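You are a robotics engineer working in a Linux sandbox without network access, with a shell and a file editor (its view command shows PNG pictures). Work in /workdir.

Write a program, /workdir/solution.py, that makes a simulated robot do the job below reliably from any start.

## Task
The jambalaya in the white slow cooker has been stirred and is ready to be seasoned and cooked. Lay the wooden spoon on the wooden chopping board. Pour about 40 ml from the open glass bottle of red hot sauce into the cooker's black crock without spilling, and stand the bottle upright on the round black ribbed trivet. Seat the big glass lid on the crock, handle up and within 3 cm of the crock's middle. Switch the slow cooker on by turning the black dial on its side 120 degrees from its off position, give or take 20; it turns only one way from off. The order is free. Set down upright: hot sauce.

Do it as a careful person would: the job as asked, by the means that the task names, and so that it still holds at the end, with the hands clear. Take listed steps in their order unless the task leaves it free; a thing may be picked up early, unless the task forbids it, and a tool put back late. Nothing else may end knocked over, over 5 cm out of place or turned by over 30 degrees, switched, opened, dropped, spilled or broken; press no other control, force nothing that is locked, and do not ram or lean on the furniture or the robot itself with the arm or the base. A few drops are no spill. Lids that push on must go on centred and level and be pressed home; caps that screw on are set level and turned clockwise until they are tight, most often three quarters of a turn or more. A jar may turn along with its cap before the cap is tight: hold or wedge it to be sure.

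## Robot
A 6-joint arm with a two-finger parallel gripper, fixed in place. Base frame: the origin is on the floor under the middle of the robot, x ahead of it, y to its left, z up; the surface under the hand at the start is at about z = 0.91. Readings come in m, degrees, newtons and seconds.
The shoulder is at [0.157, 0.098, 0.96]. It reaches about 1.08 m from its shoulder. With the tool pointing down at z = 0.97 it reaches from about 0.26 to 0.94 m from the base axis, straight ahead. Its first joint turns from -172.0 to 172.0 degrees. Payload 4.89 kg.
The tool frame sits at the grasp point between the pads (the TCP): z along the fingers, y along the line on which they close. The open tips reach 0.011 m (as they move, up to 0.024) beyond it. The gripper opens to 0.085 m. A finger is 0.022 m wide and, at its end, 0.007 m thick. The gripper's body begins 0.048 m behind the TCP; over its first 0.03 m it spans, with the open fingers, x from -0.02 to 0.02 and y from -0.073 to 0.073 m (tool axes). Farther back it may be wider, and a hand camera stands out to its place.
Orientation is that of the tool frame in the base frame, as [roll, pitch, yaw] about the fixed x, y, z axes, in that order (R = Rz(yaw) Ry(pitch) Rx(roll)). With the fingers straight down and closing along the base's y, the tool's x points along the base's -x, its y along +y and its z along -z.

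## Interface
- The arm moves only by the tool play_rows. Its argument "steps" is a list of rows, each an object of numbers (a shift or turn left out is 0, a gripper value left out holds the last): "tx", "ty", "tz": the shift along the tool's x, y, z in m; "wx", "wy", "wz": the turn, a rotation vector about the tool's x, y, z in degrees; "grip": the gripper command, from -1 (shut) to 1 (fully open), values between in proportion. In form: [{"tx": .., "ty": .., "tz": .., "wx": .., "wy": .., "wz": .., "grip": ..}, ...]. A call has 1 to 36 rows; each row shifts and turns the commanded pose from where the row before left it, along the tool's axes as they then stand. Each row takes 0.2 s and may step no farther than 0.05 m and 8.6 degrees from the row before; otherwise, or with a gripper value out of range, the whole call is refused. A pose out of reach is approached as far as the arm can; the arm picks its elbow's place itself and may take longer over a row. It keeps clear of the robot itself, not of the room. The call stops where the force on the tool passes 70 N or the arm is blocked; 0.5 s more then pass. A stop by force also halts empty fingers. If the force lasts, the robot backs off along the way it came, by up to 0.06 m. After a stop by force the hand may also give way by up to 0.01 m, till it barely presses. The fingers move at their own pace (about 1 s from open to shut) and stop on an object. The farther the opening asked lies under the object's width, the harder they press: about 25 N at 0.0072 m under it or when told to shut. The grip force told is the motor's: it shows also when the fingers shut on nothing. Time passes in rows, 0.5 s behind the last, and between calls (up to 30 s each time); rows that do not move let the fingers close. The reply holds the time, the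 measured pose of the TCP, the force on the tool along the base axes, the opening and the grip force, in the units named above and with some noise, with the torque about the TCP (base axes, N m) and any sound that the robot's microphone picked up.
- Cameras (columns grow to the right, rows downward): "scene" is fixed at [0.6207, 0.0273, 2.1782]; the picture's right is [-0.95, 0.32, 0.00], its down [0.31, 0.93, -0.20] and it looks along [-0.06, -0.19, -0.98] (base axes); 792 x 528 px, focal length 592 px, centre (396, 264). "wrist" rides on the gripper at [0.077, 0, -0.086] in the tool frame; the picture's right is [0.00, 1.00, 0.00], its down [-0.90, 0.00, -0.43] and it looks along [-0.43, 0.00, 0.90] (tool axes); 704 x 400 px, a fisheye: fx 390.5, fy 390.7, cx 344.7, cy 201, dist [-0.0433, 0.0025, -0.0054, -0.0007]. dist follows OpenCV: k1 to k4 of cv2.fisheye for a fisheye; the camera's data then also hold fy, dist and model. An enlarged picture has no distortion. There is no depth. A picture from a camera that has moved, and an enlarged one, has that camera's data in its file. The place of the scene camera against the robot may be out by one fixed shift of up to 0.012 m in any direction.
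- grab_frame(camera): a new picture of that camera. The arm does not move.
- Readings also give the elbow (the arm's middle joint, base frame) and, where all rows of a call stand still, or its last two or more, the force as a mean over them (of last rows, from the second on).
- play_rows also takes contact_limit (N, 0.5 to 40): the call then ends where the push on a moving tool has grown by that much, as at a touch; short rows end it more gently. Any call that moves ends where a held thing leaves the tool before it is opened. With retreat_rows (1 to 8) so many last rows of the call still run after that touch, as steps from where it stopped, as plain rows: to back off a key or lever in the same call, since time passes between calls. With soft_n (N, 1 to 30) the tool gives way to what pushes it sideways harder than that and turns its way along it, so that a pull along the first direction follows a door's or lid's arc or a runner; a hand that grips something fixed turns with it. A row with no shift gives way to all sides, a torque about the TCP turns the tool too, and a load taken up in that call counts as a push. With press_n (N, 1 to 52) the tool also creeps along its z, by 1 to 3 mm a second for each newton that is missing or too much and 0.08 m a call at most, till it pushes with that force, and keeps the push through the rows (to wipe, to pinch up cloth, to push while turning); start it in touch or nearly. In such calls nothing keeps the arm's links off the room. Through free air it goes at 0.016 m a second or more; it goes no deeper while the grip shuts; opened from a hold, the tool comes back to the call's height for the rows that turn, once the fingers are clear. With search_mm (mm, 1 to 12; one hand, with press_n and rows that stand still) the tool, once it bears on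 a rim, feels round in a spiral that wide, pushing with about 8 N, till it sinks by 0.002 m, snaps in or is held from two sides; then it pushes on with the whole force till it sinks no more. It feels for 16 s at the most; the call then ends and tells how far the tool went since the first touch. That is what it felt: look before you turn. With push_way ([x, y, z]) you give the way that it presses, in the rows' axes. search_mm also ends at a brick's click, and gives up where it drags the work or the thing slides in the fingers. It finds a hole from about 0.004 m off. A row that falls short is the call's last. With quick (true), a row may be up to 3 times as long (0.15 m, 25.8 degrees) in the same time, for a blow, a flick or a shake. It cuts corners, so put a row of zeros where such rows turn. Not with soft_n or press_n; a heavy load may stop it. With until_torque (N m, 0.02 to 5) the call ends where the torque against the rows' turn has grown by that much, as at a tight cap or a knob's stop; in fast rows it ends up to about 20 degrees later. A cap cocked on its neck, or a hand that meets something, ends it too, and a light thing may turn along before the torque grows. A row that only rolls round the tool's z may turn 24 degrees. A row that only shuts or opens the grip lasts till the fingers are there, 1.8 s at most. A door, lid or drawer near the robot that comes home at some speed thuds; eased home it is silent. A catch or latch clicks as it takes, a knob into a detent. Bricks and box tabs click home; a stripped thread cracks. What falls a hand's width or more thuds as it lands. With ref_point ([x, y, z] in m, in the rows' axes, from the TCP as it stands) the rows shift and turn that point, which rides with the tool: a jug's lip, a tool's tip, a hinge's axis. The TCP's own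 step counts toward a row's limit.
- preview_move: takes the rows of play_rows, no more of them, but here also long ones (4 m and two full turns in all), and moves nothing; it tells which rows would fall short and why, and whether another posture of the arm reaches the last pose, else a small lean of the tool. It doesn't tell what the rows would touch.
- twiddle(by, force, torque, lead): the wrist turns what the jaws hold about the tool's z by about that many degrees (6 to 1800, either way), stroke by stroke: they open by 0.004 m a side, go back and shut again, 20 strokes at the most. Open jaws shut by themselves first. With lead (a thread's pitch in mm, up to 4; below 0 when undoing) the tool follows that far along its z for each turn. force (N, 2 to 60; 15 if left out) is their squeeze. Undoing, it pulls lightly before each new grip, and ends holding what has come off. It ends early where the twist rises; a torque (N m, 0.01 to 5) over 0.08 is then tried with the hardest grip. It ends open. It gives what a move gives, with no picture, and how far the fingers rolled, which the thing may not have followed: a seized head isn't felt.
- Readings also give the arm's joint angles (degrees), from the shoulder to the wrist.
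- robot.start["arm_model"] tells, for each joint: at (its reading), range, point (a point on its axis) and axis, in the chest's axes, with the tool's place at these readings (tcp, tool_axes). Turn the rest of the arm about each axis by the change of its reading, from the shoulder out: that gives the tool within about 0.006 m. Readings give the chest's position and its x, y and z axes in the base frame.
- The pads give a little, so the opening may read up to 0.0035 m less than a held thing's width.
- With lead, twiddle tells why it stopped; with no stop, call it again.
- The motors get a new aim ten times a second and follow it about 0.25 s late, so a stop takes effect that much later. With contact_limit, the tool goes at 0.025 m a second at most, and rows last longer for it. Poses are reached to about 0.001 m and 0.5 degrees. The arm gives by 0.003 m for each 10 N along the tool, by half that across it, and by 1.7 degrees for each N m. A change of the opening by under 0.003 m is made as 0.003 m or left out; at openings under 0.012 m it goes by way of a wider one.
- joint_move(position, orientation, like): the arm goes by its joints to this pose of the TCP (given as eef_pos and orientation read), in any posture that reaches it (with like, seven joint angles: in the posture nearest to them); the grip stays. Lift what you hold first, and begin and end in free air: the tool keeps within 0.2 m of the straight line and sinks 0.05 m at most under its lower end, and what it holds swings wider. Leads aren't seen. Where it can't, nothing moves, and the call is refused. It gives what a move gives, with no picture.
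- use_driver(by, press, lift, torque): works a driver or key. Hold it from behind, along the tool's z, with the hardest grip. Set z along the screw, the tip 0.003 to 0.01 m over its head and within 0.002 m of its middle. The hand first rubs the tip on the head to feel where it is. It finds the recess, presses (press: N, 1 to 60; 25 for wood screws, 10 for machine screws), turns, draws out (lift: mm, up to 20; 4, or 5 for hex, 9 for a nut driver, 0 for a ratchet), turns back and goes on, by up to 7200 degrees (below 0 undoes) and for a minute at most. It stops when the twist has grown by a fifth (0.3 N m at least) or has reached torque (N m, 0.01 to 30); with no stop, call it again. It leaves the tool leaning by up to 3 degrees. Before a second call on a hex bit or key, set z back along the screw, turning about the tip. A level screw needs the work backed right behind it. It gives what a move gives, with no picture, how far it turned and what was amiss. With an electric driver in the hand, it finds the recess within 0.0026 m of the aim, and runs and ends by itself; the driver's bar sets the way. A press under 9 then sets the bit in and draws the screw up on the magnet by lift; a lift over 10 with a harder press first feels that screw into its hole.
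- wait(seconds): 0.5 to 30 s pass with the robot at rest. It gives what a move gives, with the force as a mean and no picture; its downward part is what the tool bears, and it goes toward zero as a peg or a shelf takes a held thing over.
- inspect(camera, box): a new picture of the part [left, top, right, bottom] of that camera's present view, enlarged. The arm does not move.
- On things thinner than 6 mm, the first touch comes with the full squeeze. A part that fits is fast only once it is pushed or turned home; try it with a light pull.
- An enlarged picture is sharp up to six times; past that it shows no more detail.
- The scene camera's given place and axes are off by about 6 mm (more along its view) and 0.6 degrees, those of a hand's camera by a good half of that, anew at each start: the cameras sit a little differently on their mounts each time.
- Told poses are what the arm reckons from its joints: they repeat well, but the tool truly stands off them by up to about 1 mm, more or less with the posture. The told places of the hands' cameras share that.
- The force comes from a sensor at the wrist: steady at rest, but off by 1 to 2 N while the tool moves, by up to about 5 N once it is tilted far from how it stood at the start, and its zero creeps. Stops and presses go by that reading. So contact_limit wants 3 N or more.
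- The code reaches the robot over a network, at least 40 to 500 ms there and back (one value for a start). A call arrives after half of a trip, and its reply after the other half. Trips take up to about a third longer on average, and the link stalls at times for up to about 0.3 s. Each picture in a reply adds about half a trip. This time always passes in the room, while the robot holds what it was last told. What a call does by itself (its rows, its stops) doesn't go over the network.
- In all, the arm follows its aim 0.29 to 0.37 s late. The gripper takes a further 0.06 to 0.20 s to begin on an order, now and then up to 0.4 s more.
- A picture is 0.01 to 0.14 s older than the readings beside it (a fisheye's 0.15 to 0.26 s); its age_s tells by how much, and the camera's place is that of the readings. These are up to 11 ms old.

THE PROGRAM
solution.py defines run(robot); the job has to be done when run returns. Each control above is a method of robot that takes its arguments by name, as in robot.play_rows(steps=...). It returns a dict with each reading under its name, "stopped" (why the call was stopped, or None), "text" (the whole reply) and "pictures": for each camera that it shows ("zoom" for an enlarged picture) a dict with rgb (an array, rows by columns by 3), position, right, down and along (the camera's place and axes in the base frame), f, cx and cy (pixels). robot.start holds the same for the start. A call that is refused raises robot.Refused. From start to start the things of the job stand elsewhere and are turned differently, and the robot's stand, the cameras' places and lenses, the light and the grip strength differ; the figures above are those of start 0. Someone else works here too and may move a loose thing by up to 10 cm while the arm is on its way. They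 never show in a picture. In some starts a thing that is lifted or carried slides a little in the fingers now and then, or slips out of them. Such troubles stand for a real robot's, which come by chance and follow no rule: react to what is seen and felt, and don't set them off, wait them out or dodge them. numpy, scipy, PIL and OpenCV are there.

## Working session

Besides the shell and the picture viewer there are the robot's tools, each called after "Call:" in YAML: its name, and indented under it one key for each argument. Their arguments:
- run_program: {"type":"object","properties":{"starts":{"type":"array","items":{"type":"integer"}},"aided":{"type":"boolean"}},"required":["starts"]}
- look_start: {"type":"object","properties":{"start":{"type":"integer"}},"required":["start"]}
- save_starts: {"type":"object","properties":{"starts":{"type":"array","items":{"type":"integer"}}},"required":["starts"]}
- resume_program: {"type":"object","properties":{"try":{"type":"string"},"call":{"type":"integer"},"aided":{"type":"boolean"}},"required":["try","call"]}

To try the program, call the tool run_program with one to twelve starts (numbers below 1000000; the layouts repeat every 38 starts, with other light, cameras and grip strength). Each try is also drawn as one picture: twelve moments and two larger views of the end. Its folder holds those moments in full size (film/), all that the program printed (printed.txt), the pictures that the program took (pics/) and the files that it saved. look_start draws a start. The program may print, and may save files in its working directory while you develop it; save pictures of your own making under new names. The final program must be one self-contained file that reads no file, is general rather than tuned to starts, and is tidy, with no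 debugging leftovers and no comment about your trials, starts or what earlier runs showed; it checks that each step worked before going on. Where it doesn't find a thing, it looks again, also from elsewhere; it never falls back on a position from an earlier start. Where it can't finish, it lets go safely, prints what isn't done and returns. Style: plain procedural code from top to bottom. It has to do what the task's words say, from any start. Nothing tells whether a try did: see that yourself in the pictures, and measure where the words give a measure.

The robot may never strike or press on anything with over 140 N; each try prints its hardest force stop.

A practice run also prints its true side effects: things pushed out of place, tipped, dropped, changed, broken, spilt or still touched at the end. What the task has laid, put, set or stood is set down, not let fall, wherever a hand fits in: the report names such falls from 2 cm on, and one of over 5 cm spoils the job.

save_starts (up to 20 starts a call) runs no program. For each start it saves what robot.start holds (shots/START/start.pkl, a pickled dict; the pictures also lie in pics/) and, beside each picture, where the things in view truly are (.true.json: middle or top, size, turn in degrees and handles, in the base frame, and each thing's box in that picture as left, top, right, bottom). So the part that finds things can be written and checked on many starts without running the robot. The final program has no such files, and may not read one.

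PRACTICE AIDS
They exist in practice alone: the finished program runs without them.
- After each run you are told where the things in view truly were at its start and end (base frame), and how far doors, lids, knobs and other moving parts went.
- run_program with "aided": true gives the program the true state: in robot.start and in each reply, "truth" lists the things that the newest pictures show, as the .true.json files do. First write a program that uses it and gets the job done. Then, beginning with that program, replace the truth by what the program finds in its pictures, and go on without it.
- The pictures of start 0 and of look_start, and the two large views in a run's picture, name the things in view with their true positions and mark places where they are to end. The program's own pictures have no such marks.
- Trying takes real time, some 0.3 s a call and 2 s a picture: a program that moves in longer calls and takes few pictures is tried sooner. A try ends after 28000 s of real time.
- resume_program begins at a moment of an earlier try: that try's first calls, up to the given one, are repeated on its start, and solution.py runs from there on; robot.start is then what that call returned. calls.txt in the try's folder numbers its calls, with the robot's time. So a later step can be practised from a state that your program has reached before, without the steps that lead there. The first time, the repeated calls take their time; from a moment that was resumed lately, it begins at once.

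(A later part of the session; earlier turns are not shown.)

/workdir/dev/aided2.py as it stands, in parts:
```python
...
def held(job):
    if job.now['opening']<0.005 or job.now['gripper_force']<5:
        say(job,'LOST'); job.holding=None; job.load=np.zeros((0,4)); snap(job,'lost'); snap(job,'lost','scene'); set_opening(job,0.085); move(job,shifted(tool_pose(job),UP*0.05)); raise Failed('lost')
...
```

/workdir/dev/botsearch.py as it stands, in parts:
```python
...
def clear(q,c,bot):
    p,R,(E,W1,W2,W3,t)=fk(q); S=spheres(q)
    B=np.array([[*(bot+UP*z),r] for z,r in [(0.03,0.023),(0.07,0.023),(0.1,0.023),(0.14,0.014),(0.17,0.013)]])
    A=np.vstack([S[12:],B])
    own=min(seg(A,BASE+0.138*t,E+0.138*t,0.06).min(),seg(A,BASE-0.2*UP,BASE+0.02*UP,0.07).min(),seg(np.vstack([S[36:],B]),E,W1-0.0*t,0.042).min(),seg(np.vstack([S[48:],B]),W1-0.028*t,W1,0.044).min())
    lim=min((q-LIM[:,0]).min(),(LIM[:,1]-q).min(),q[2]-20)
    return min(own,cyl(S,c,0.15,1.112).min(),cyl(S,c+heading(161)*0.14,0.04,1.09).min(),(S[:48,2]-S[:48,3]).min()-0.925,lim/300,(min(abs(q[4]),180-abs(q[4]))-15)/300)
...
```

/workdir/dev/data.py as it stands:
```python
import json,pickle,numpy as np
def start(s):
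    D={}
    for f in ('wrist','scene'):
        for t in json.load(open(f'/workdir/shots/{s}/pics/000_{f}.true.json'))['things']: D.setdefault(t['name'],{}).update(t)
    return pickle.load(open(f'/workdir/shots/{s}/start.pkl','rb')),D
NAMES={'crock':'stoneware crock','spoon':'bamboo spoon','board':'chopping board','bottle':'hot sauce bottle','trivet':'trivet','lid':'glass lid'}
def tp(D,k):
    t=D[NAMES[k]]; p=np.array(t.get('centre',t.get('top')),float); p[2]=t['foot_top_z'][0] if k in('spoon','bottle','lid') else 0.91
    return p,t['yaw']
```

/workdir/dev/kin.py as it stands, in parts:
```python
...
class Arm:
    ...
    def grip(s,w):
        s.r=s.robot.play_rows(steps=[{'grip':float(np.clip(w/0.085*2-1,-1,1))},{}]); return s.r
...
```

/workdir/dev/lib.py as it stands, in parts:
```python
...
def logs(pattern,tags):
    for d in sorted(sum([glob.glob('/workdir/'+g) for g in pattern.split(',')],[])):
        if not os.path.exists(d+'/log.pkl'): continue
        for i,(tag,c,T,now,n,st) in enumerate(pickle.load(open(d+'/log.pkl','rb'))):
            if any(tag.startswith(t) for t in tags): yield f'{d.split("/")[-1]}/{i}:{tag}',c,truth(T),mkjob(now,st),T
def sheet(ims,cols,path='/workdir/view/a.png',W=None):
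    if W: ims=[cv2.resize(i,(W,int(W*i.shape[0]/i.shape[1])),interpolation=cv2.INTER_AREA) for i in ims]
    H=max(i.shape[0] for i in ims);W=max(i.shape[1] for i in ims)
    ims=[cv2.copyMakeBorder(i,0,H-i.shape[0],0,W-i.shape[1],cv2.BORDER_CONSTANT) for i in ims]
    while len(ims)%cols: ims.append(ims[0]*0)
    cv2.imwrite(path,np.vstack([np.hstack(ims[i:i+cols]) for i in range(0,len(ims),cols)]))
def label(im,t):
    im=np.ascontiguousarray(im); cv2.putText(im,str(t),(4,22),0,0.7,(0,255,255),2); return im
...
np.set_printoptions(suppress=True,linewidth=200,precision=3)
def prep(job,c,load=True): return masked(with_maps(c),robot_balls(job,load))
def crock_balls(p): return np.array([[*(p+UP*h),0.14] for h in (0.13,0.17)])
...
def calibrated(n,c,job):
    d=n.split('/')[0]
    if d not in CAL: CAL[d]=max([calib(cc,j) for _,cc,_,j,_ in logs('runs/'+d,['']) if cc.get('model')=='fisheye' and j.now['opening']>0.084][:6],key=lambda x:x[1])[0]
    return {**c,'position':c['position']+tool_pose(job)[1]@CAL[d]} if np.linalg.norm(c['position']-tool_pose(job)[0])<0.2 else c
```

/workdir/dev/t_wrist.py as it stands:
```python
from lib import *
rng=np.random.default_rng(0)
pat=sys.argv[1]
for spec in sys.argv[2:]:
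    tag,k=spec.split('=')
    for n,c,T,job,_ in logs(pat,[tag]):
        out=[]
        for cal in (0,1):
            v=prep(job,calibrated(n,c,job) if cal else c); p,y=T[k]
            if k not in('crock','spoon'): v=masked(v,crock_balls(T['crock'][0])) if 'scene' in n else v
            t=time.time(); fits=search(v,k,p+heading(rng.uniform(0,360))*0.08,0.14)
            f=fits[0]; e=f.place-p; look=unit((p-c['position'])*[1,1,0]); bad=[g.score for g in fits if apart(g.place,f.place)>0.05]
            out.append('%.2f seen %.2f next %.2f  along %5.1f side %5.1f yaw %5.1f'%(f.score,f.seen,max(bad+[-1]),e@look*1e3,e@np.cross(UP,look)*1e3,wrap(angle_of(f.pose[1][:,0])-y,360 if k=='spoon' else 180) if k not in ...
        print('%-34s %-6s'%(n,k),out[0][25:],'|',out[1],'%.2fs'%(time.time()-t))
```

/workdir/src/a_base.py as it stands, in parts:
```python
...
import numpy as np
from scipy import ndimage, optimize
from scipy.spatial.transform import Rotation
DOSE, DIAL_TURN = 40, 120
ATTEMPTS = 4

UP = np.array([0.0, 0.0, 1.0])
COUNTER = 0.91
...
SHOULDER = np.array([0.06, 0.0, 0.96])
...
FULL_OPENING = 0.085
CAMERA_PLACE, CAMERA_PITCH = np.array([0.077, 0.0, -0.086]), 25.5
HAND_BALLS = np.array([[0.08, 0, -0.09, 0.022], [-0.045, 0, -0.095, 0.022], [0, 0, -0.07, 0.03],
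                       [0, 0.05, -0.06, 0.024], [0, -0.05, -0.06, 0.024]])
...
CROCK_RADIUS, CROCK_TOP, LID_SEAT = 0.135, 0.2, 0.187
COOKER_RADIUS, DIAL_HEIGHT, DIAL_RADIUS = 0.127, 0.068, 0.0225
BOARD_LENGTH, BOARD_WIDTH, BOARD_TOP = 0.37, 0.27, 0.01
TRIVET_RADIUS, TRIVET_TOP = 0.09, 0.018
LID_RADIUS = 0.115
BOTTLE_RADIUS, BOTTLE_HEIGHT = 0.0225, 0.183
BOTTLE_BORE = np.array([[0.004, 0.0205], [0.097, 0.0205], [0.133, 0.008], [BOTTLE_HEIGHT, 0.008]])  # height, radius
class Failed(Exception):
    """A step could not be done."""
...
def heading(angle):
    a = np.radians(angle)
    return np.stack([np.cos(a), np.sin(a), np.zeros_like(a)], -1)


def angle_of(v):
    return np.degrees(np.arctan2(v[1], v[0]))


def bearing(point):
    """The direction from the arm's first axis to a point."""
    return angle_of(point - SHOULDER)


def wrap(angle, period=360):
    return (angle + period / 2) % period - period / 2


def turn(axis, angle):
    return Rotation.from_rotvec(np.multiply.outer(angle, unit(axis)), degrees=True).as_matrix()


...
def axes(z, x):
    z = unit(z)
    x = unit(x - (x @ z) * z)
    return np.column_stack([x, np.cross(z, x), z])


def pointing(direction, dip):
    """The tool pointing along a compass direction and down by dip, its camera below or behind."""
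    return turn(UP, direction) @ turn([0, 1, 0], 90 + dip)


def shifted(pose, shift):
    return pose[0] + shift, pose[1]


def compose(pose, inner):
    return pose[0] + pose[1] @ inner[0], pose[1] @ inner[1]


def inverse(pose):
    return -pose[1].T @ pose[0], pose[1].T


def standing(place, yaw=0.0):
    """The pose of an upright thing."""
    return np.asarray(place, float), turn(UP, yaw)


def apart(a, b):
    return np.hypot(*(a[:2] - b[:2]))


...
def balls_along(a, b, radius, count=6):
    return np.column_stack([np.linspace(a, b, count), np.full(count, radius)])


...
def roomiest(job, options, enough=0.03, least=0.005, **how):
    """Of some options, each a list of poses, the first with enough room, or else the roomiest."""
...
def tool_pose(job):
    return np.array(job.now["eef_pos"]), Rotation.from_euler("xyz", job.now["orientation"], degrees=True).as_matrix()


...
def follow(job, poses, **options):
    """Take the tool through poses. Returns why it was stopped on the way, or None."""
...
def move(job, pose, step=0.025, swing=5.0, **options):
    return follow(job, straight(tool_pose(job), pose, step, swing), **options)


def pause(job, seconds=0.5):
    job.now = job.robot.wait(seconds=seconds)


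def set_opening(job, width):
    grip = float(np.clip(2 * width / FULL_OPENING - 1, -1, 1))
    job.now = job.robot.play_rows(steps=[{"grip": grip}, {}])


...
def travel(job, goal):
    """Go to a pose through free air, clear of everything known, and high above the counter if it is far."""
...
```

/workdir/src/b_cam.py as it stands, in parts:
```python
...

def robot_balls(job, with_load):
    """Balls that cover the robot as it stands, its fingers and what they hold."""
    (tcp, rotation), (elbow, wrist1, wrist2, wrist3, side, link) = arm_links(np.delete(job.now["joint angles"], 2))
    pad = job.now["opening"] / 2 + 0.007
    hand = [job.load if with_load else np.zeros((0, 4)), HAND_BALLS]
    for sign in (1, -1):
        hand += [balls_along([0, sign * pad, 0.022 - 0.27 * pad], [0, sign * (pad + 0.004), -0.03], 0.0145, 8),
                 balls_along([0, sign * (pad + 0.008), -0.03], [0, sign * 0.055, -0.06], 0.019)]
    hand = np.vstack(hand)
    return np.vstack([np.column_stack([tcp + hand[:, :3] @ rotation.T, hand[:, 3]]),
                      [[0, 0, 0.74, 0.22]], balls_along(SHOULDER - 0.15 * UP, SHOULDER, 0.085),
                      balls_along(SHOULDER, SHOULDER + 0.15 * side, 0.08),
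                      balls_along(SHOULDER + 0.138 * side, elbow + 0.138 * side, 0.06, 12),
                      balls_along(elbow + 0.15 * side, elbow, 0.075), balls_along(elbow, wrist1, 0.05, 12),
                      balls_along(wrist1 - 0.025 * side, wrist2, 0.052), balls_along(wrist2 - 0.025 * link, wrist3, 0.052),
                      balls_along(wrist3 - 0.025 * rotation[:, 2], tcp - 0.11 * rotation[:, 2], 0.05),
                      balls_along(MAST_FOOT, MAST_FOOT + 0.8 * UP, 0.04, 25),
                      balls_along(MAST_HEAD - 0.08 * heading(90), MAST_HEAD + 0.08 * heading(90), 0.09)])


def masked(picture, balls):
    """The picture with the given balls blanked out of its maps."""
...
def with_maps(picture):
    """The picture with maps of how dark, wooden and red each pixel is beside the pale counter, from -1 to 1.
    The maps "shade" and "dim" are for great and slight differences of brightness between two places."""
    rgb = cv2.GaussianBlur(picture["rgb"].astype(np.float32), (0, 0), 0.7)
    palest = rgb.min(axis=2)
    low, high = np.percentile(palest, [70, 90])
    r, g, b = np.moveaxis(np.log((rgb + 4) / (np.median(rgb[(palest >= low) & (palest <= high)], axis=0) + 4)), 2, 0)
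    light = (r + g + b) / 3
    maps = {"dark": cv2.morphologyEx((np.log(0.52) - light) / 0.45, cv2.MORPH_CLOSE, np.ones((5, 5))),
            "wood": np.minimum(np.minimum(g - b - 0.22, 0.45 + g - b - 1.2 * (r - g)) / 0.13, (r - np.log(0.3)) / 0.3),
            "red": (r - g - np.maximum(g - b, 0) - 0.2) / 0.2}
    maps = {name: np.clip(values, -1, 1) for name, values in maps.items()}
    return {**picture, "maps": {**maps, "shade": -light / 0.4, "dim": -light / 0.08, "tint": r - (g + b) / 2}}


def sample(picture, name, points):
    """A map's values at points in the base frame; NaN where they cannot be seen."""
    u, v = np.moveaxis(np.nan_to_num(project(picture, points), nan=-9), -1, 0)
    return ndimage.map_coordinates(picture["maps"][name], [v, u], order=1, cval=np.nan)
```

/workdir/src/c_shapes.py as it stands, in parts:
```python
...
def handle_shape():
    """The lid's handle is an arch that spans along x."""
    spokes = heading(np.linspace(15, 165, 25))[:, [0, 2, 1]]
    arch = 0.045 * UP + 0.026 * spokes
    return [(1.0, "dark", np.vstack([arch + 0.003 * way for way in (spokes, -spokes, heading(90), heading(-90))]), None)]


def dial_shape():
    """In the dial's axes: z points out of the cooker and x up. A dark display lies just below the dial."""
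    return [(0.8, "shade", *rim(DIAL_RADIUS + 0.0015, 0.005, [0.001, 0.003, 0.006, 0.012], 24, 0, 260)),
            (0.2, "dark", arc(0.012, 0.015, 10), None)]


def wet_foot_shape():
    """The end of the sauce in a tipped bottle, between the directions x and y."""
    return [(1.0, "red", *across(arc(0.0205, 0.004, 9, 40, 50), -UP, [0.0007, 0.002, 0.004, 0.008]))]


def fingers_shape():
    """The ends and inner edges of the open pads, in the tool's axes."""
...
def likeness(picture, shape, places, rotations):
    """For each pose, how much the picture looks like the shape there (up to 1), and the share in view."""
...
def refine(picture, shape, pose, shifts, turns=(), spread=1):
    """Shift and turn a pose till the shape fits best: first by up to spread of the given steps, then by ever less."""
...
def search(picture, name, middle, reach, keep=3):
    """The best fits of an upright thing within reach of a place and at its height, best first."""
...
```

```bash
cd /workdir && sed -i 's|"dim": -light / 0.08|"dim": -b / 0.08|' src/b_cam.py && cat > src/d_look.py <<'E'


def handle_direction(picture, place):
    """Which way the handle of the lid spans, from the part of it that shows beyond its dark plate."""
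    plate = place + np.vstack([arc(radius, 0.03, 30) for radius in (0.01, 0.02, 0.03)])
    picture = masked(picture, np.column_stack([plate, np.full(len(plate), 0.007)]))
    yaws = np.arange(0, 180, 2)
    scores, seen = likeness(picture, handle_shape(), np.tile(place, (len(yaws), 1)), turn(UP, yaws))
    return yaws[ndimage.gaussian_filter1d(scores * np.sqrt(seen), 2, mode="wrap").argmax()]


# ---------------------------------------------------------------- looking

def look(job, camera="wrist", box=None):
    """A new picture with its maps. Whenever the hand camera sees the open fingers, they tell how it sits on its mount."""
    pause(job)
    reply = job.robot.inspect(camera=camera, box=box) if box else job.robot.grab_frame(camera=camera)
    picture = with_maps(reply["pictures"]["zoom" if box else camera])
    if camera == "wrist":
        tool = tool_pose(job)
        if job.now["opening"] > FULL_OPENING - 0.001:
            fit = refine(picture, fingers_shape(), tool, 0.002 * tool[1].T, spread=5)
            if fit.score > job.mount_score:
                job.mount, job.mount_score = tool[1].T @ (tool[0] - fit.place), fit.score
        picture["position"] = picture["position"] + tool[1] @ job.mount
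    return picture


def scene_guesses(job, name, picture):
    """The places within the arm's reach where the scene camera sees the like of a thing, likeliest first."""
    hidden = [robot_balls(job)]
    if "crock" in job.things and name != "crock":
        hidden.append(balls_along(job.things["crock"][0] + 0.12 * UP, job.things["crock"][0] + 0.17 * UP, 0.15, 2))
    reach = 0.95 if name in ("crock", "board") else 0.82
    fits = search(masked(picture, np.vstack(hidden)), name, SHOULDER * [1, 1, 0] + COUNTER * UP, reach, keep=5)
    return [fit.pose for fit in fits if fit.score > 0.2]


def guesses(job, name):
    """Where to look for a thing: where it was, where the scene camera sees its like, and then all round."""
    if name in job.things:
        yield job.things[name]
    if name == "spoon":
        yield shifted(job.things["crock"], CROCK_TOP * UP)
    yield from scene_guesses(job, name, look(job, "scene"))
    for radius in (0.65, 0.38):
        for angle in (0, -35, -70, 35, 70):
            yield standing(SHOULDER * [1, 1, 0] + COUNTER * UP + radius * heading(angle))


def viewpoint(job, name):
    """A pose, well above the counter, from which the hand camera sees a thing past whatever is held."""
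    target = job.things[name][0] + UP * {"crock": CROCK_TOP, "bottle": 0.06, "lid": 0.04}.get(name, 0)
    slope = 42 if name in ("bottle", "lid") or job.holding == "bottle" else 62
    dip = {None: slope + CAMERA_PITCH, "bottle": job.dip + 18}.get(job.holding, job.dip)
    aside = 0.13 if job.holding == "bottle" else 0
    options = []
    for distance in np.array([0.37, 0.33, 0.29]) + 0.07 * (name == "board"):
        for swing in sorted(range(-60, 121, 20), key=lambda angle: abs(angle - job.side)):
            sight_line = pointing(bearing(target) + swing, slope)
            rotation = pointing(bearing(target) + swing, dip)
            options.append([(target - sight_line @ [0, aside, distance] - rotation @ CAMERA_PLACE, rotation)])
    return roomiest(job, options)[0]


def spot(job, name, picture):
    """Find a thing in a picture near where it is thought to be, and note where it is.
    Returns how far off that was, or None if it is not seen."""
    place, rotation = job.things[name]
    fits = search(masked(picture, robot_balls(job)), name, place, 0.16)
    if not fits or fits[0].score < 0.42:
        return None
    job.things[name] = (fits[0].place, rotation) if name == "lid" else fits[0].pose
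    return apart(fits[0].place, place)


def find(job, name):
    """Look till a thing is seen near the middle of the hand camera's picture. Returns that picture."""
    for guess in guesses(job, name):
        job.things[name] = guess
        for _ in range(3):
            try:
                pose = viewpoint(job, name)
            except Failed:
                break
            travel(job, pose)
            picture = look(job)
            off = spot(job, name, picture)
            if off is None:
                break
            if off < 0.05:
                return picture
    del job.things[name]
    raise Failed(f"the {name} was not found")
E
cat > src/e_hand.py <<'E'


# ---------------------------------------------------------------- taking and putting

def load_of(name):
    """Balls that cover a thing, in its own axes."""
    if name == "spoon":
        return np.vstack([balls_along([-0.14, 0, 0], [0.05, 0, 0], 0.016, 16), balls_along([0.07, 0, 0], [0.125, 0, 0], 0.033)])
    if name == "bottle":
        return np.vstack([balls_along(0.01 * UP, 0.11 * UP, 0.025, 11), balls_along(0.13 * UP, 0.175 * UP, 0.015)])
    return np.vstack([np.column_stack([arc(LID_RADIUS - 0.003, 0.004, 48), np.full(48, 0.007)]), [[0, 0, 0.036, 0.036]]])


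def grasps(job, name):
    """The ways to grasp a thing, best first, each as the poses to look from, to come in from and to shut at."""
    place, rotation = job.things[name]
    direction = bearing(place) + wrap(angle_of(rotation[:, 0]) - bearing(place), 180)
    if name == "spoon":
        point = place + 0.02 * rotation[:, 0] + UP * (0.017 if place[2] > COUNTER + CROCK_TOP / 2 else 0.024)
        ways, back, up = [(direction, dip) for dip in (90, 80, 70)], 0, 0.1
    elif name == "bottle":
        point = place + 0.083 * UP
        ways, back, up = [(bearing(place) + swing, 30) for swing in (60, 50, 70, 40, 80, 90, 100, 30, 110, 120)], 0.12, 0.04
    else:
        point = place + 0.066 * UP
        ways, back, up = [(direction + flip, dip) for dip in (70, 80) for flip in (0, 180)], 0.04, 0.11
    return [[(point - back * heading(way[0]) + up * UP, pointing(*way)),
             (point - 0.05 * pointing(*way)[:, 2], pointing(*way)), (point, pointing(*way))] for way in ways]


def take(job, name, least, most):
    """Find a thing, grasp it where it is between least and most wide, and lift it."""
    picture = find(job, name)
    place = job.things[name][0]
    if name == "lid" and place[2] < COUNTER + CROCK_TOP / 2:
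        job.things[name] = standing(place, handle_direction(picture, place))
    how = dict(enough=0.025, without=[name, "crock"] if name == "spoon" else [name], tips=False)
    for _ in range(4):
        travel(job, roomiest(job, grasps(job, name), **how)[0])
        off = spot(job, name, look(job))
        if off is None or off < 0.02:
            break
    if off is None or off >= 0.02:
        raise Failed(f"the {name} is no longer there")
    above, near, grasp = roomiest(job, grasps(job, name), **how)
    travel(job, above)
    set_opening(job, FULL_OPENING if name == "bottle" else 0.06)
    if move(job, near, 0.015) or move(job, grasp, 0.005, contact_limit=6):
        raise Failed(f"the hand met something on its way to the {name}")
    set_opening(job, 0)
    job.holding, job.width = name, job.now["opening"]
    job.grip, job.dip = compose(inverse(tool_pose(job)), job.things[name]), np.degrees(np.arcsin(-grasp[1][2, 2]))
    balls = load_of(name)
    job.load = np.column_stack([job.grip[0] + balls[:, :3] @ job.grip[1].T, balls[:, 3]])
    if not least < job.width < most:
        raise Failed(f"the fingers did not close on the {name} as they should")
    if move(job, shifted(grasp, 0.08 * UP), 0.006):
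        raise Failed(f"the {name} did not come up")


def holding_at(job, pose):
    """The tool's pose for what it holds to have this pose."""
    return compose(pose, inverse(job.grip))


def facing(job, place, direction):
    """The upright pose of the held thing at a place, with the tool pointing along a compass direction."""
    return standing(place, direction + 90 - angle_of(job.grip[1][1]))


def lower(job):
    """Lower the held thing toward its place. Returns whether something came to bear it."""
    goal = shifted(holding_at(job, job.things[job.holding]), -0.008 * UP)
    return bool(move(job, goal, 0.004, contact_limit=10 if job.holding == "lid" else 5))


def let_go(job):
    """Open the fingers and draw back from between things."""
    set_opening(job, FULL_OPENING if job.holding in ("bottle", None) else 0.055)
    job.holding, job.load = None, np.zeros((0, 4))
    tool = tool_pose(job)
    move(job, shifted(tool, -0.09 * tool[1][:, 2]), 0.012)
    set_opening(job, FULL_OPENING)


def put(job, places):
    """Set the held thing down in the first of some poses for which the arm has room."""
    name, origin = job.holding, job.things[job.holding]
    options = [[shifted(holding_at(job, pose), 0.06 * UP), holding_at(job, pose)] for pose in places]
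    above, goal = roomiest(job, options, enough=0.025, tips=False)
    travel(job, above)
    job.things[name] = compose(goal, job.grip)
    if not lower(job) or tool_pose(job)[0][2] > goal[0][2] + 0.03:
        job.things[name] = origin
        raise Failed(f"the {name} did not come to rest where it should")
    let_go(job)


def put_back(job):
    """After a mishap, set down what is still held, where it came from or was about to go, and clear the hand."""
    for _ in range(3):
        try:
            if job.holding and job.now["opening"] > 0.005:
                goal = holding_at(job, job.things[job.holding])
                if apart(goal[0], tool_pose(job)[0]) > 0.015:
                    travel(job, shifted(goal, 0.08 * UP))
                lower(job)
            break
        except Failed as trouble:
            print(trouble)
    if job.holding or tool_pose(job)[0][2] < COUNTER + 0.2 or job.now["opening"] < FULL_OPENING - 0.005:
        let_go(job)
E
cat > src/f_pour.py <<'E'


# ---------------------------------------------------------------- the sauce

def volume(tilt, level):
    """The sauce in the tipped bottle when its surface is at this level above the middle of the foot."""
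    h, t = np.linspace(BOTTLE_BORE[0, 0], BOTTLE_HEIGHT, 360), np.radians(tilt)
    r = np.interp(h, *BOTTLE_BORE.T)
    y = np.clip((level - h * np.cos(t)) / np.sin(t) / r, -1, 1)
    return 1e6 * (h[-1] - h[0]) * (r * r * (np.pi - np.arccos(y) + y * np.sqrt(1 - y * y))).mean()


def tilt_for(amount, height, below):
    """The tilt at which so much sauce reaches a point at a height in the bottle, so far below its axis."""
    tilts = np.arange(60, 97, 0.1)
    levels = height * np.cos(np.radians(tilts)) - below * np.sin(np.radians(tilts))
    return tilts[np.abs([volume(tilt, level) - amount for tilt, level in zip(tilts, levels)]).argmin()]


def sauce_left(job):
    """How much sauce the tipped bottle holds, from where the bare glass above its label turns from red to clear.
    None if no such edge shows."""
    picture = look(job, box=[145, 0, 545, 400])
    place, rotation = compose(tool_pose(job), job.grip)
    toward = rotation.T @ (picture["position"] - place)
    x, y = rotation @ heading(angle_of(toward)), rotation @ heading(angle_of(toward) + 90)
    foot = np.column_stack([x, -np.sign(y[2]) * y, rotation[:, 2]])
    place = refine(picture, wet_foot_shape(), (place, foot), [0.002 * rotation[:, 2]], spread=8).place
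    eye = rotation.T @ (picture["position"] - place)
    wall = np.vstack([arc(np.interp(h, *BOTTLE_BORE.T), h, 120, angle_of(eye), 110) for h in np.linspace(0.095, 0.103, 5)])
    rays = wall[:, None] + (wall - eye)[:, None] * np.linspace(0, 0.5, 100)[:, None]
    inside = np.hypot(rays[..., 0], rays[..., 1]) < np.interp(rays[..., 2], *BOTTLE_BORE.T) + 1e-6
    lowest = np.where(inside, rays @ rotation[2], np.inf).min(axis=1)
    tint = sample(picture, "tint", place + wall @ rotation.T)
    levels = np.arange(lowest.min() + 0.0015, lowest.max() - 0.0015, 0.00005)
    offsets = (levels[:, None] - lowest[np.isfinite(tint)]) / 0.001
    weights = offsets * np.exp(-offsets ** 2 / 2)
    under, over = (w @ tint[np.isfinite(tint)] / (w.sum(axis=1) + 1e-9) for w in (weights.clip(0), (-weights).clip(0)))
    edge = (under - over).argmax()
    if under[edge] - over[edge] < 0.25:
        return None
    return volume(np.degrees(np.arccos(rotation[2, 2])), levels[edge])


def pouring(job, direction, tilt):
    """The tool's pose with the bottle's mouth over the crock and the bottle tipped about a compass direction."""
    rotation = turn(heading(direction), tilt) @ facing(job, UP, direction - 5)[1]
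    height = CROCK_TOP + 0.09 + 0.2 * max(np.cos(np.radians(tilt)), 0) ** 1.5
    mouth = job.things["crock"][0] + 0.02 * heading(direction + 90) + height * UP
    return holding_at(job, (mouth - BOTTLE_HEIGHT * rotation[:, 2], rotation))


def tip(job, direction, tilt):
    now = np.degrees(np.arccos(np.clip(compose(tool_pose(job), job.grip)[1][2, 2], -1, 1)))
    if follow(job, [pouring(job, direction, t) for t in np.linspace(now, tilt, int(abs(tilt - now) / 3) + 2)[1:]]):
        raise Failed("the bottle could not be tipped")


def gauge(job, direction, expected):
    """Measure the sauce, with the bottle tipped so that it stays short of the neck."""
    for amount in (expected, expected - 15, expected - 30, expected - 45, expected - 60):
        tip(job, direction, tilt_for(amount, BOTTLE_BORE[2, 0], 0.014))
        pause(job, 1.5)
        left = sauce_left(job)
        if left:
            return left
    raise Failed("the sauce's level cannot be seen")


def pour(job):
    """Pour in rounds, each a little steeper, and measure what is left in the bottle after each."""
    find(job, "crock")
    directions = bearing(job.things["crock"][0]) + np.array([65, 60, 70, 55, 75, 50, 80, 85, 90])
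    options = [[pouring(job, direction, tilt) for tilt in (0, 30, 60, 80, 96)] for direction in directions]
    chosen = roomiest(job, options, enough=0.02)
    direction = next(direction for direction, poses in zip(directions, options) if poses is chosen)
    travel(job, chosen[0])
    try:
        left = gauge(job, direction, gauge(job, direction, 145))
        # The thick sauce stops running while it still stands a little above the lip.
        kept = left - (DOSE - job.poured) - 10
        for _ in range(10):
            tip(job, direction, tilt_for(kept, *BOTTLE_BORE[-1]))
            pause(job, 6)
            before, left = left, gauge(job, direction, left - (DOSE - job.poured))
            job.poured += before - left
            if job.poured > DOSE - 3:
                return
            kept -= 0.8 * (DOSE - job.poured)
        raise Failed("too little sauce comes out")
    finally:
        tip(job, direction, 0)
E
cat > src/g_dial.py <<'E'


# ---------------------------------------------------------------- the dial

def dial_at(job, angle):
    """The pose of a dial on the cooker's side at this compass angle: z points out and x up."""
    return job.things["crock"][0] + DIAL_HEIGHT * UP + COOKER_RADIUS * heading(angle), axes(heading(angle), UP)


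def spot_dial(job, picture):
    """The dial's pose, if it shows on the side of the cooker that faces the camera."""
    middle = job.things["crock"][0]
    dials = [dial_at(job, angle_of(picture["position"] - middle) + angle) for angle in np.arange(-60, 60, 1.5)]
    scores = likeness(picture, dial_shape(), *map(np.array, zip(*dials)))[0]
    dial = dials[scores.argmax()]
    fit = refine(picture, dial_shape(), dial, 0.002 * dial[1].T[:2], spread=2)
    return (fit.place, axes((fit.place - middle) * [1, 1, 0], UP)) if fit.score > 0.55 else None


def find_dial(job):
    """Look round the cooker till the dial shows."""
    find(job, "crock")
    middle = job.things["crock"][0]
    for side in (125, 180, 235, 105):
        target, options = dial_at(job, bearing(middle) + side)[0], []
        for distance, slope in ((0.3, 40), (0.27, 40), (0.3, 50), (0.25, 50)):
            for swing in (0, 15, -15, 30, -30):
                direction = bearing(middle) + side + 180 + swing
                rotation = pointing(direction, slope + CAMERA_PITCH)
                options.append([(target - distance * pointing(direction, slope)[:, 2] - rotation @ CAMERA_PLACE, rotation)])
        try:
            pose = roomiest(job, options)[0]
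        except Failed:
            continue
        travel(job, pose)
        dial = spot_dial(job, masked(look(job), robot_balls(job)))
        if dial:
            return dial
    raise Failed("the dial was not found")


def pointer_angle(picture, dial):
    """Where the dial's white pointer stands, clockwise from straight up."""
    angles = np.arange(0, 360, 2)
    line = np.stack([arc(radius, 0.0185 - 0.2 * radius, len(angles), 179, 360) for radius in np.linspace(0.007, 0.018, 8)])
    shade = np.sort(sample(picture, "shade", dial[0] + line @ dial[1].T), axis=0)[3:].mean(axis=0)
    shade = ndimage.gaussian_filter1d(shade, 2, mode="wrap")
    if not np.median(shade) - shade.min() > 1.5:
        raise Failed("the dial's pointer cannot be seen")
    return -angles[shade.argmin()]


def on_dial(dial, dip, angle):
    """The tool's pose with its pads on the dial's sides, coming from above by dip, and turned clockwise by angle."""
    out, t = dial[1][:, 2], np.radians(dip)
    rotation = turn(-out, angle) @ pointing(angle_of(-out), dip)
    slant = rotation[:, 2] - out * (rotation[:, 2] @ out)
    return dial[0] + out * (0.0205 * np.cos(t) + 0.011 * np.sin(t) + 0.002) - 0.014 * slant, rotation


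def dial_reach(job, dial):
    """The dip and the first angle for strokes of 30 degrees that leave the arm the most room, and a pose to look from."""
    ways = [(dip, first) for dip in (25, 30) for first in (-10, -20, 0, 10, 20)]
    options = [[on_dial(dial, dip, first + angle) for angle in (0, 15, 30)] for dip, first in ways]
    options = [[shifted(poses[0], 0.02 * UP - 0.06 * poses[0][1][:, 2])] + poses for poses in options]
    chosen = roomiest(job, options, enough=0.02, tips=False)
    return *next(way for way, poses in zip(ways, options) if poses is chosen), chosen[0]


def read_dial(job, dial):
    """Look at the dial from close by. Returns its pose and its pointer's angle."""
    travel(job, dial_reach(job, dial)[2])
    picture = look(job)
    dial = spot_dial(job, picture)
    if not dial:
        raise Failed("the dial does not show from close by")
    return (np.append(dial[0][:2], COUNTER + DIAL_HEIGHT), dial[1]), pointer_angle(picture, dial)


def turn_dial(job, dial, by):
    """Turn the dial clockwise in short strokes, since the counter leaves the hand little room to roll."""
    dip, first, _ = dial_reach(job, dial)
    strokes = int(np.ceil(abs(by) / 31))
    angles = first + 15 + np.linspace(-0.5, 0.5, 11) * by / strokes
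    stroke = [on_dial(dial, dip, angle) for angle in angles]
    set_opening(job, 0.06)
    stop = move(job, shifted(stroke[0], 0.025 * dial[1][:, 2]), 0.01) or move(job, stroke[0], 0.005, contact_limit=8)
    for count in range(strokes):
        if stop:
            break
        set_opening(job, 0)
        stop = abs(job.now["opening"] - 2 * DIAL_RADIUS) > 0.005 or follow(job, stroke[1:])
        set_opening(job, 0.06)
        if not stop and count + 1 < strokes:
            stop = follow(job, stroke[-3::-2])
    move(job, shifted(tool_pose(job), 0.03 * dial[1][:, 2]), 0.01)
    set_opening(job, FULL_OPENING)
    if stop:
        raise Failed("the fingers did not sit well on the dial")
E
cat > src/h_steps.py <<'E'


# ---------------------------------------------------------------- the job

def lies_on(job, name, support, within):
    """Look whether a thing is within some distance of the middle of its support."""
    picture = find(job, support if name == "lid" else name)
    seen = spot(job, name if name == "lid" else support, picture) is not None
    return seen and apart(job.things[name][0], job.things[support][0]) < within


def lay_spoon(job):
    find(job, "crock")
    job.things.setdefault("spoon", shifted(job.things["crock"], CROCK_TOP * UP))
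    if job.things["spoon"][0][2] > COUNTER + CROCK_TOP / 2 or not lies_on(job, "spoon", "board", 0.05):
        take(job, "spoon", 0.016, 0.034)
        find(job, "board")
        place, rotation = job.things["board"]
        direction = bearing(place) + wrap(angle_of(rotation[:, 0]) - bearing(place), 180)
        put(job, [facing(job, place + BOARD_TOP * UP, direction + flip) for flip in (0, 180)])
        if not lies_on(job, "spoon", "board", 0.05):
            raise Failed("the spoon is not well on the board")


def season(job):
    if job.poured < DOSE - 3 or not lies_on(job, "bottle", "trivet", 0.04):
        take(job, "bottle", 0.042, 0.048)
        if job.poured < DOSE - 3:
            pour(job)
        find(job, "trivet")
        place = job.things["trivet"][0] + TRIVET_TOP * UP
        put(job, [facing(job, place, bearing(place) + swing) for swing in (60, 50, 70, 40, 80, 90, 100, 30, 110, 120)])
        if not lies_on(job, "bottle", "trivet", 0.04):
            raise Failed("the bottle does not stand well on the trivet")


def cover(job):
    if "lid" not in job.things or job.things["lid"][0][2] < COUNTER + CROCK_TOP / 2 or not lies_on(job, "lid", "crock", 0.012):
        take(job, "lid", 0.009, 0.02)
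        find(job, "crock")
        place = job.things["crock"][0] + LID_SEAT * UP
        put(job, [facing(job, place, bearing(place) + swing) for swing in (0, 15, -15, 30)])
        if not lies_on(job, "lid", "crock", 0.012):
            raise Failed("the lid is not seated")


def switch_on(job):
    dial = find_dial(job)
    for _ in range(4):
        dial, angle = read_dial(job, dial)
        if job.dial_off is None:
            job.dial_off = angle
        missing = wrap(job.dial_off + DIAL_TURN - angle)
        if abs(missing) < 8:
            return travel(job, viewpoint(job, "crock"))
        turn_dial(job, dial, missing)
    raise Failed("the dial does not follow")


def run(robot):
    job = SimpleNamespace(robot=robot, now=robot.start, things={}, side=0, mount=np.zeros(3), mount_score=0.5,
                          holding=None, grip=None, dip=0, width=0, load=np.zeros((0, 4)), poured=0.0, dial_off=None)
    scene = with_maps(robot.start["pictures"]["scene"])
    for name in ("crock", "board", "trivet", "bottle", "lid"):
        for pose in scene_guesses(job, name, scene)[:1]:
            job.things[name] = pose
    steps = [(lay_spoon, "spoon on the board"), (season, "sauce poured and bottle on the trivet"),
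             (cover, "lid on the crock"), (switch_on, "cooker switched on")]
    for index, (step, _) in enumerate(steps):
        for job.side in (0, 40, -40, 20):
            try:
                step(job)
                break
            except (Failed, robot.Refused) as trouble:
                print(trouble)
                put_back(job)
        else:
            print(f"Not done: {'; '.join(aim for _, aim in steps[index:])} ({job.poured:.0f} ml poured).")
            return
    print(f"Done, with {job.poured:.0f} ml poured.")
E
python - <<'E'
p='/workdir/src/b_cam.py'; s=open(p).read()
s=s.replace("def robot_balls(job, with_load):","def robot_balls(job):").replace("[job.load if with_load else np.zeros((0, 4)), HAND_BALLS]","[job.load, HAND_BALLS]")
open(p,'w').write(s)
p='/workdir/src/a_base.py'; s=open(p).read()
s=s.replace("ATTEMPTS = 4\n","").replace("from scipy import ndimage, optimize","from scipy import ndimage")
open(p,'w').write(s)
p='/workdir/dev/lib.py'; s=open(p).read()
s=s.replace("robot_balls(job,load)","robot_balls(job)")
open(p,'w').write(s)
E
cat > dev/t_vol2.py <<'E'
from lib import *
import lib
for d in sys.argv[1].split(','):
    for n,c,T,job,TT in logs(d,['z','gauge']):
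        if 'z0' in n: continue
        out=[]
        for dz in (0,0.007):
            j=SimpleNamespace(**vars(job)); j.grip=compose(job.grip,(UP*dz,np.eye(3)))
            lib.look=lambda job,box: with_maps(calibrated(n,c,job))
            t=time.time(); out.append(sauce_left(j))
        print(n,np.round(np.array(out,float),1),'%.2fs'%(time.time()-t))
E
cd dev; python t_vol2.py 'runs/014_start2*,runs/014_start5'; python t_wrist.py 'runs/014*' spoonlaid=spoon lid:=lid
cat > t_dial.py <<'E'
from lib import *
for n,c,T,job,TT in logs(sys.argv[1],sys.argv[2:]):
    job.things['crock']=standing(T['crock'][0]+[0.003,-0.002,0],0)
    v=with_maps(calibrated(n,c,job)); d=spot_dial(job,v)
    if not d: print(n,'none'); continue
    t=dial_at(SimpleNamespace(things={'crock':standing(T['crock'][0])}),T['crock'][1]-90)
    sc=likeness(v,dial_shape(),d[0][None],d[1][None])[0][0]
    try: a=pointer_angle(v,d)
    except Failed as e: a=np.nan
    print(n,'score %.2f'%sc,'err up/side/out',(t[1].T@(d[0]-t[0])*1e3).round(1),'az %.1f'%wrap(angle_of(d[1][:,2])-angle_of(t[1][:,2])),'pointer',wrap(a+90),TT['dial']['now'])
E
python t_dial.py 'runs/014*' dial
```

```text
014_start2/14:z60:zoom [111.6 111.6] 0.06s
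014_start2/15:z72:zoom [112.3 112.3] 0.06s
014_start2/16:z78:zoom [115.3 115. ] 0.06s
014_start2/17:z82:zoom [23.1 23.1] 0.06s
014_start2/18:z86:zoom [15.2 15.2] 0.06s
014_start2/19:z75:zoom [98.3 98.3] 0.06s
014_start22/14:z60:zoom [119.2 119.2] 0.06s
014_start22/15:z72:zoom [54.8 54.7] 0.06s
014_start22/16:z78:zoom [37.4 37.4] 0.06s
014_start22/17:z82:zoom [135.1 131.9] 0.06s
014_start22/18:z86:zoom [17. 17.] 0.06s
014_start22/19:z75:zoom [46.3 46.5] 0.06s
014_start5/14:z60:zoom [121.9 122. ] 0.05s
014_start5/15:z72:zoom [122.5 122.5] 0.06s
014_start5/16:z78:zoom [129. 129.] 0.06s
014_start5/17:z82:zoom [130.1 130.1] 0.06s
014_start5/18:z86:zoom [101.1 101.1] 0.06s
014_start5/19:z75:zoom [97.4 97.6] 0.05s
014_start1/7:spoonlaid:wrist       spoon   along  13.2 side  -2.4 yaw   0.0 | 0.77 seen 1.00 next 0.61  along  13.2 side  -0.1 yaw   1.0 0.44s
014_start2/7:spoonlaid:wrist       spoon   along  -2.7 side  -3.4 yaw   0.7 | 0.82 seen 1.00 next 0.57  along  -4.9 side  -1.8 yaw   0.5 0.48s
014_start22/7:spoonlaid:wrist      spoon   along   9.2 side  -3.5 yaw  -0.4 | 0.77 seen 1.00 next 0.59  along  10.1 side  -0.0 yaw  -0.5 0.49s
014_start5/7:spoonlaid:wrist       spoon   along  23.8 side -106.7 yaw -174.2 | 0.63 seen 0.96 next 0.55  along  26.4 side -101.8 yaw  -1.1 0.55s
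014_start1/24:lid:wrist            lid     along  -2.0 side  -0.7 yaw  25.3 | 0.71 seen 1.00 next 0.17  along   0.5 side   0.1 yaw  26.5 0.07s
014_start2/24:lid:wrist            lid     along  -0.0 side  -1.2 yaw   6.3 | 0.68 seen 1.00 next 0.16  along  -3.6 side   1.9 yaw   7.6 0.07s
014_start22/24:lid:wrist           lid     along  -0.8 side  -1.3 yaw  82.9 | 0.64 seen 1.00 next 0.19  along   0.4 side  -4.9 yaw  80.9 0.07s
014_start5/24:lid:wrist            lid     along  -1.6 side  -2.7 yaw  19.1 | 0.75 seen 1.00 next 0.19  along   1.5 side   1.4 yaw  18.9 0.07s
014_start1/29:dial:wrist score 0.97 err up/side/out [ 6.4 -2.7 -1.1] az 2.8 pointer -26.0 0.0
014_start1/30:dialpre:wrist score 0.84 err up/side/out [-2.9 -4.4 -0.9] az 3.5 pointer 16.0 0.0
014_start1/31:dialopen:wrist score 0.91 err up/side/out [-1.5 -0.8 -1. ] az 1.9 pointer 62.0 61.0
014_start1/32:dialend:wrist score 0.84 err up/side/out [ 2.4 -0.6 -0.9] az 1.8 pointer 122.0 120.6
014_start2/29:dial:wrist score 0.96 err up/side/out [ 5.  -3.1 -1.1] az 3.0 pointer -22.0 0.0
014_start2/30:dialpre:wrist score 0.84 err up/side/out [ 2.4 -0.2 -0.9] az 1.6 pointer -8.0 0.0
014_start2/31:dialopen:wrist score 0.92 err up/side/out [-1.9 -0.4 -1. ] az 1.8 pointer 64.0 60.1
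014_start2/32:dialend:wrist score 0.84 err up/side/out [ 1.7  0.5 -0.9] az 1.3 pointer 122.0 120.2
014_start22/29:dial:wrist score 0.95 err up/side/out [ 4.2 -2.1 -3.2] az 1.7 pointer -34.0 0.0
014_start22/30:dial:wrist score 0.95 err up/side/out [ 4.1 -2.2 -3.2] az 1.8 pointer -32.0 0.0
014_start5/29:dial:wrist score 0.96 err up/side/out [ 6.2 -1.6 -1. ] az 2.3 pointer -22.0 0.0
014_start5/30:dialpre:wrist score 0.85 err up/side/out [ 2.3 -0.1 -0.9] az 1.6 pointer -6.0 0.0
014_start5/31:dialopen:wrist score 0.89 err up/side/out [-1.6  0.3 -0.9] az 1.4 pointer 62.0 59.0
014_start5/32:dialend:wrist score 0.86 err up/side/out [ 1.4  0.3 -0.9] az 1.5 pointer 120.0 119.2
```

```bash
cd /workdir/dev && python - <<'E'
from lib import *
ims=[]
for n,c,T,job,TT in logs('runs/014*',['spoonlaid']):
    v=with_maps(c); m=v['maps']
    rgb=cv2.GaussianBlur(c['rgb'].astype(np.float32),(0,0),0.7); l=np.log(rgb+4)
    f=lambda x,lo,hi: cv2.cvtColor(np.clip((x-lo)/(hi-lo)*255,0,255).astype(np.uint8),cv2.COLOR_GRAY2BGR)
    ims+= [label(c['rgb'][...,::-1].copy(),n), f(l[...,0]-l[...,2],0,1.5), f(l[...,1],4,5.5)]
sheet(ims,3,W=560)
E
```

```text
(no output)
```

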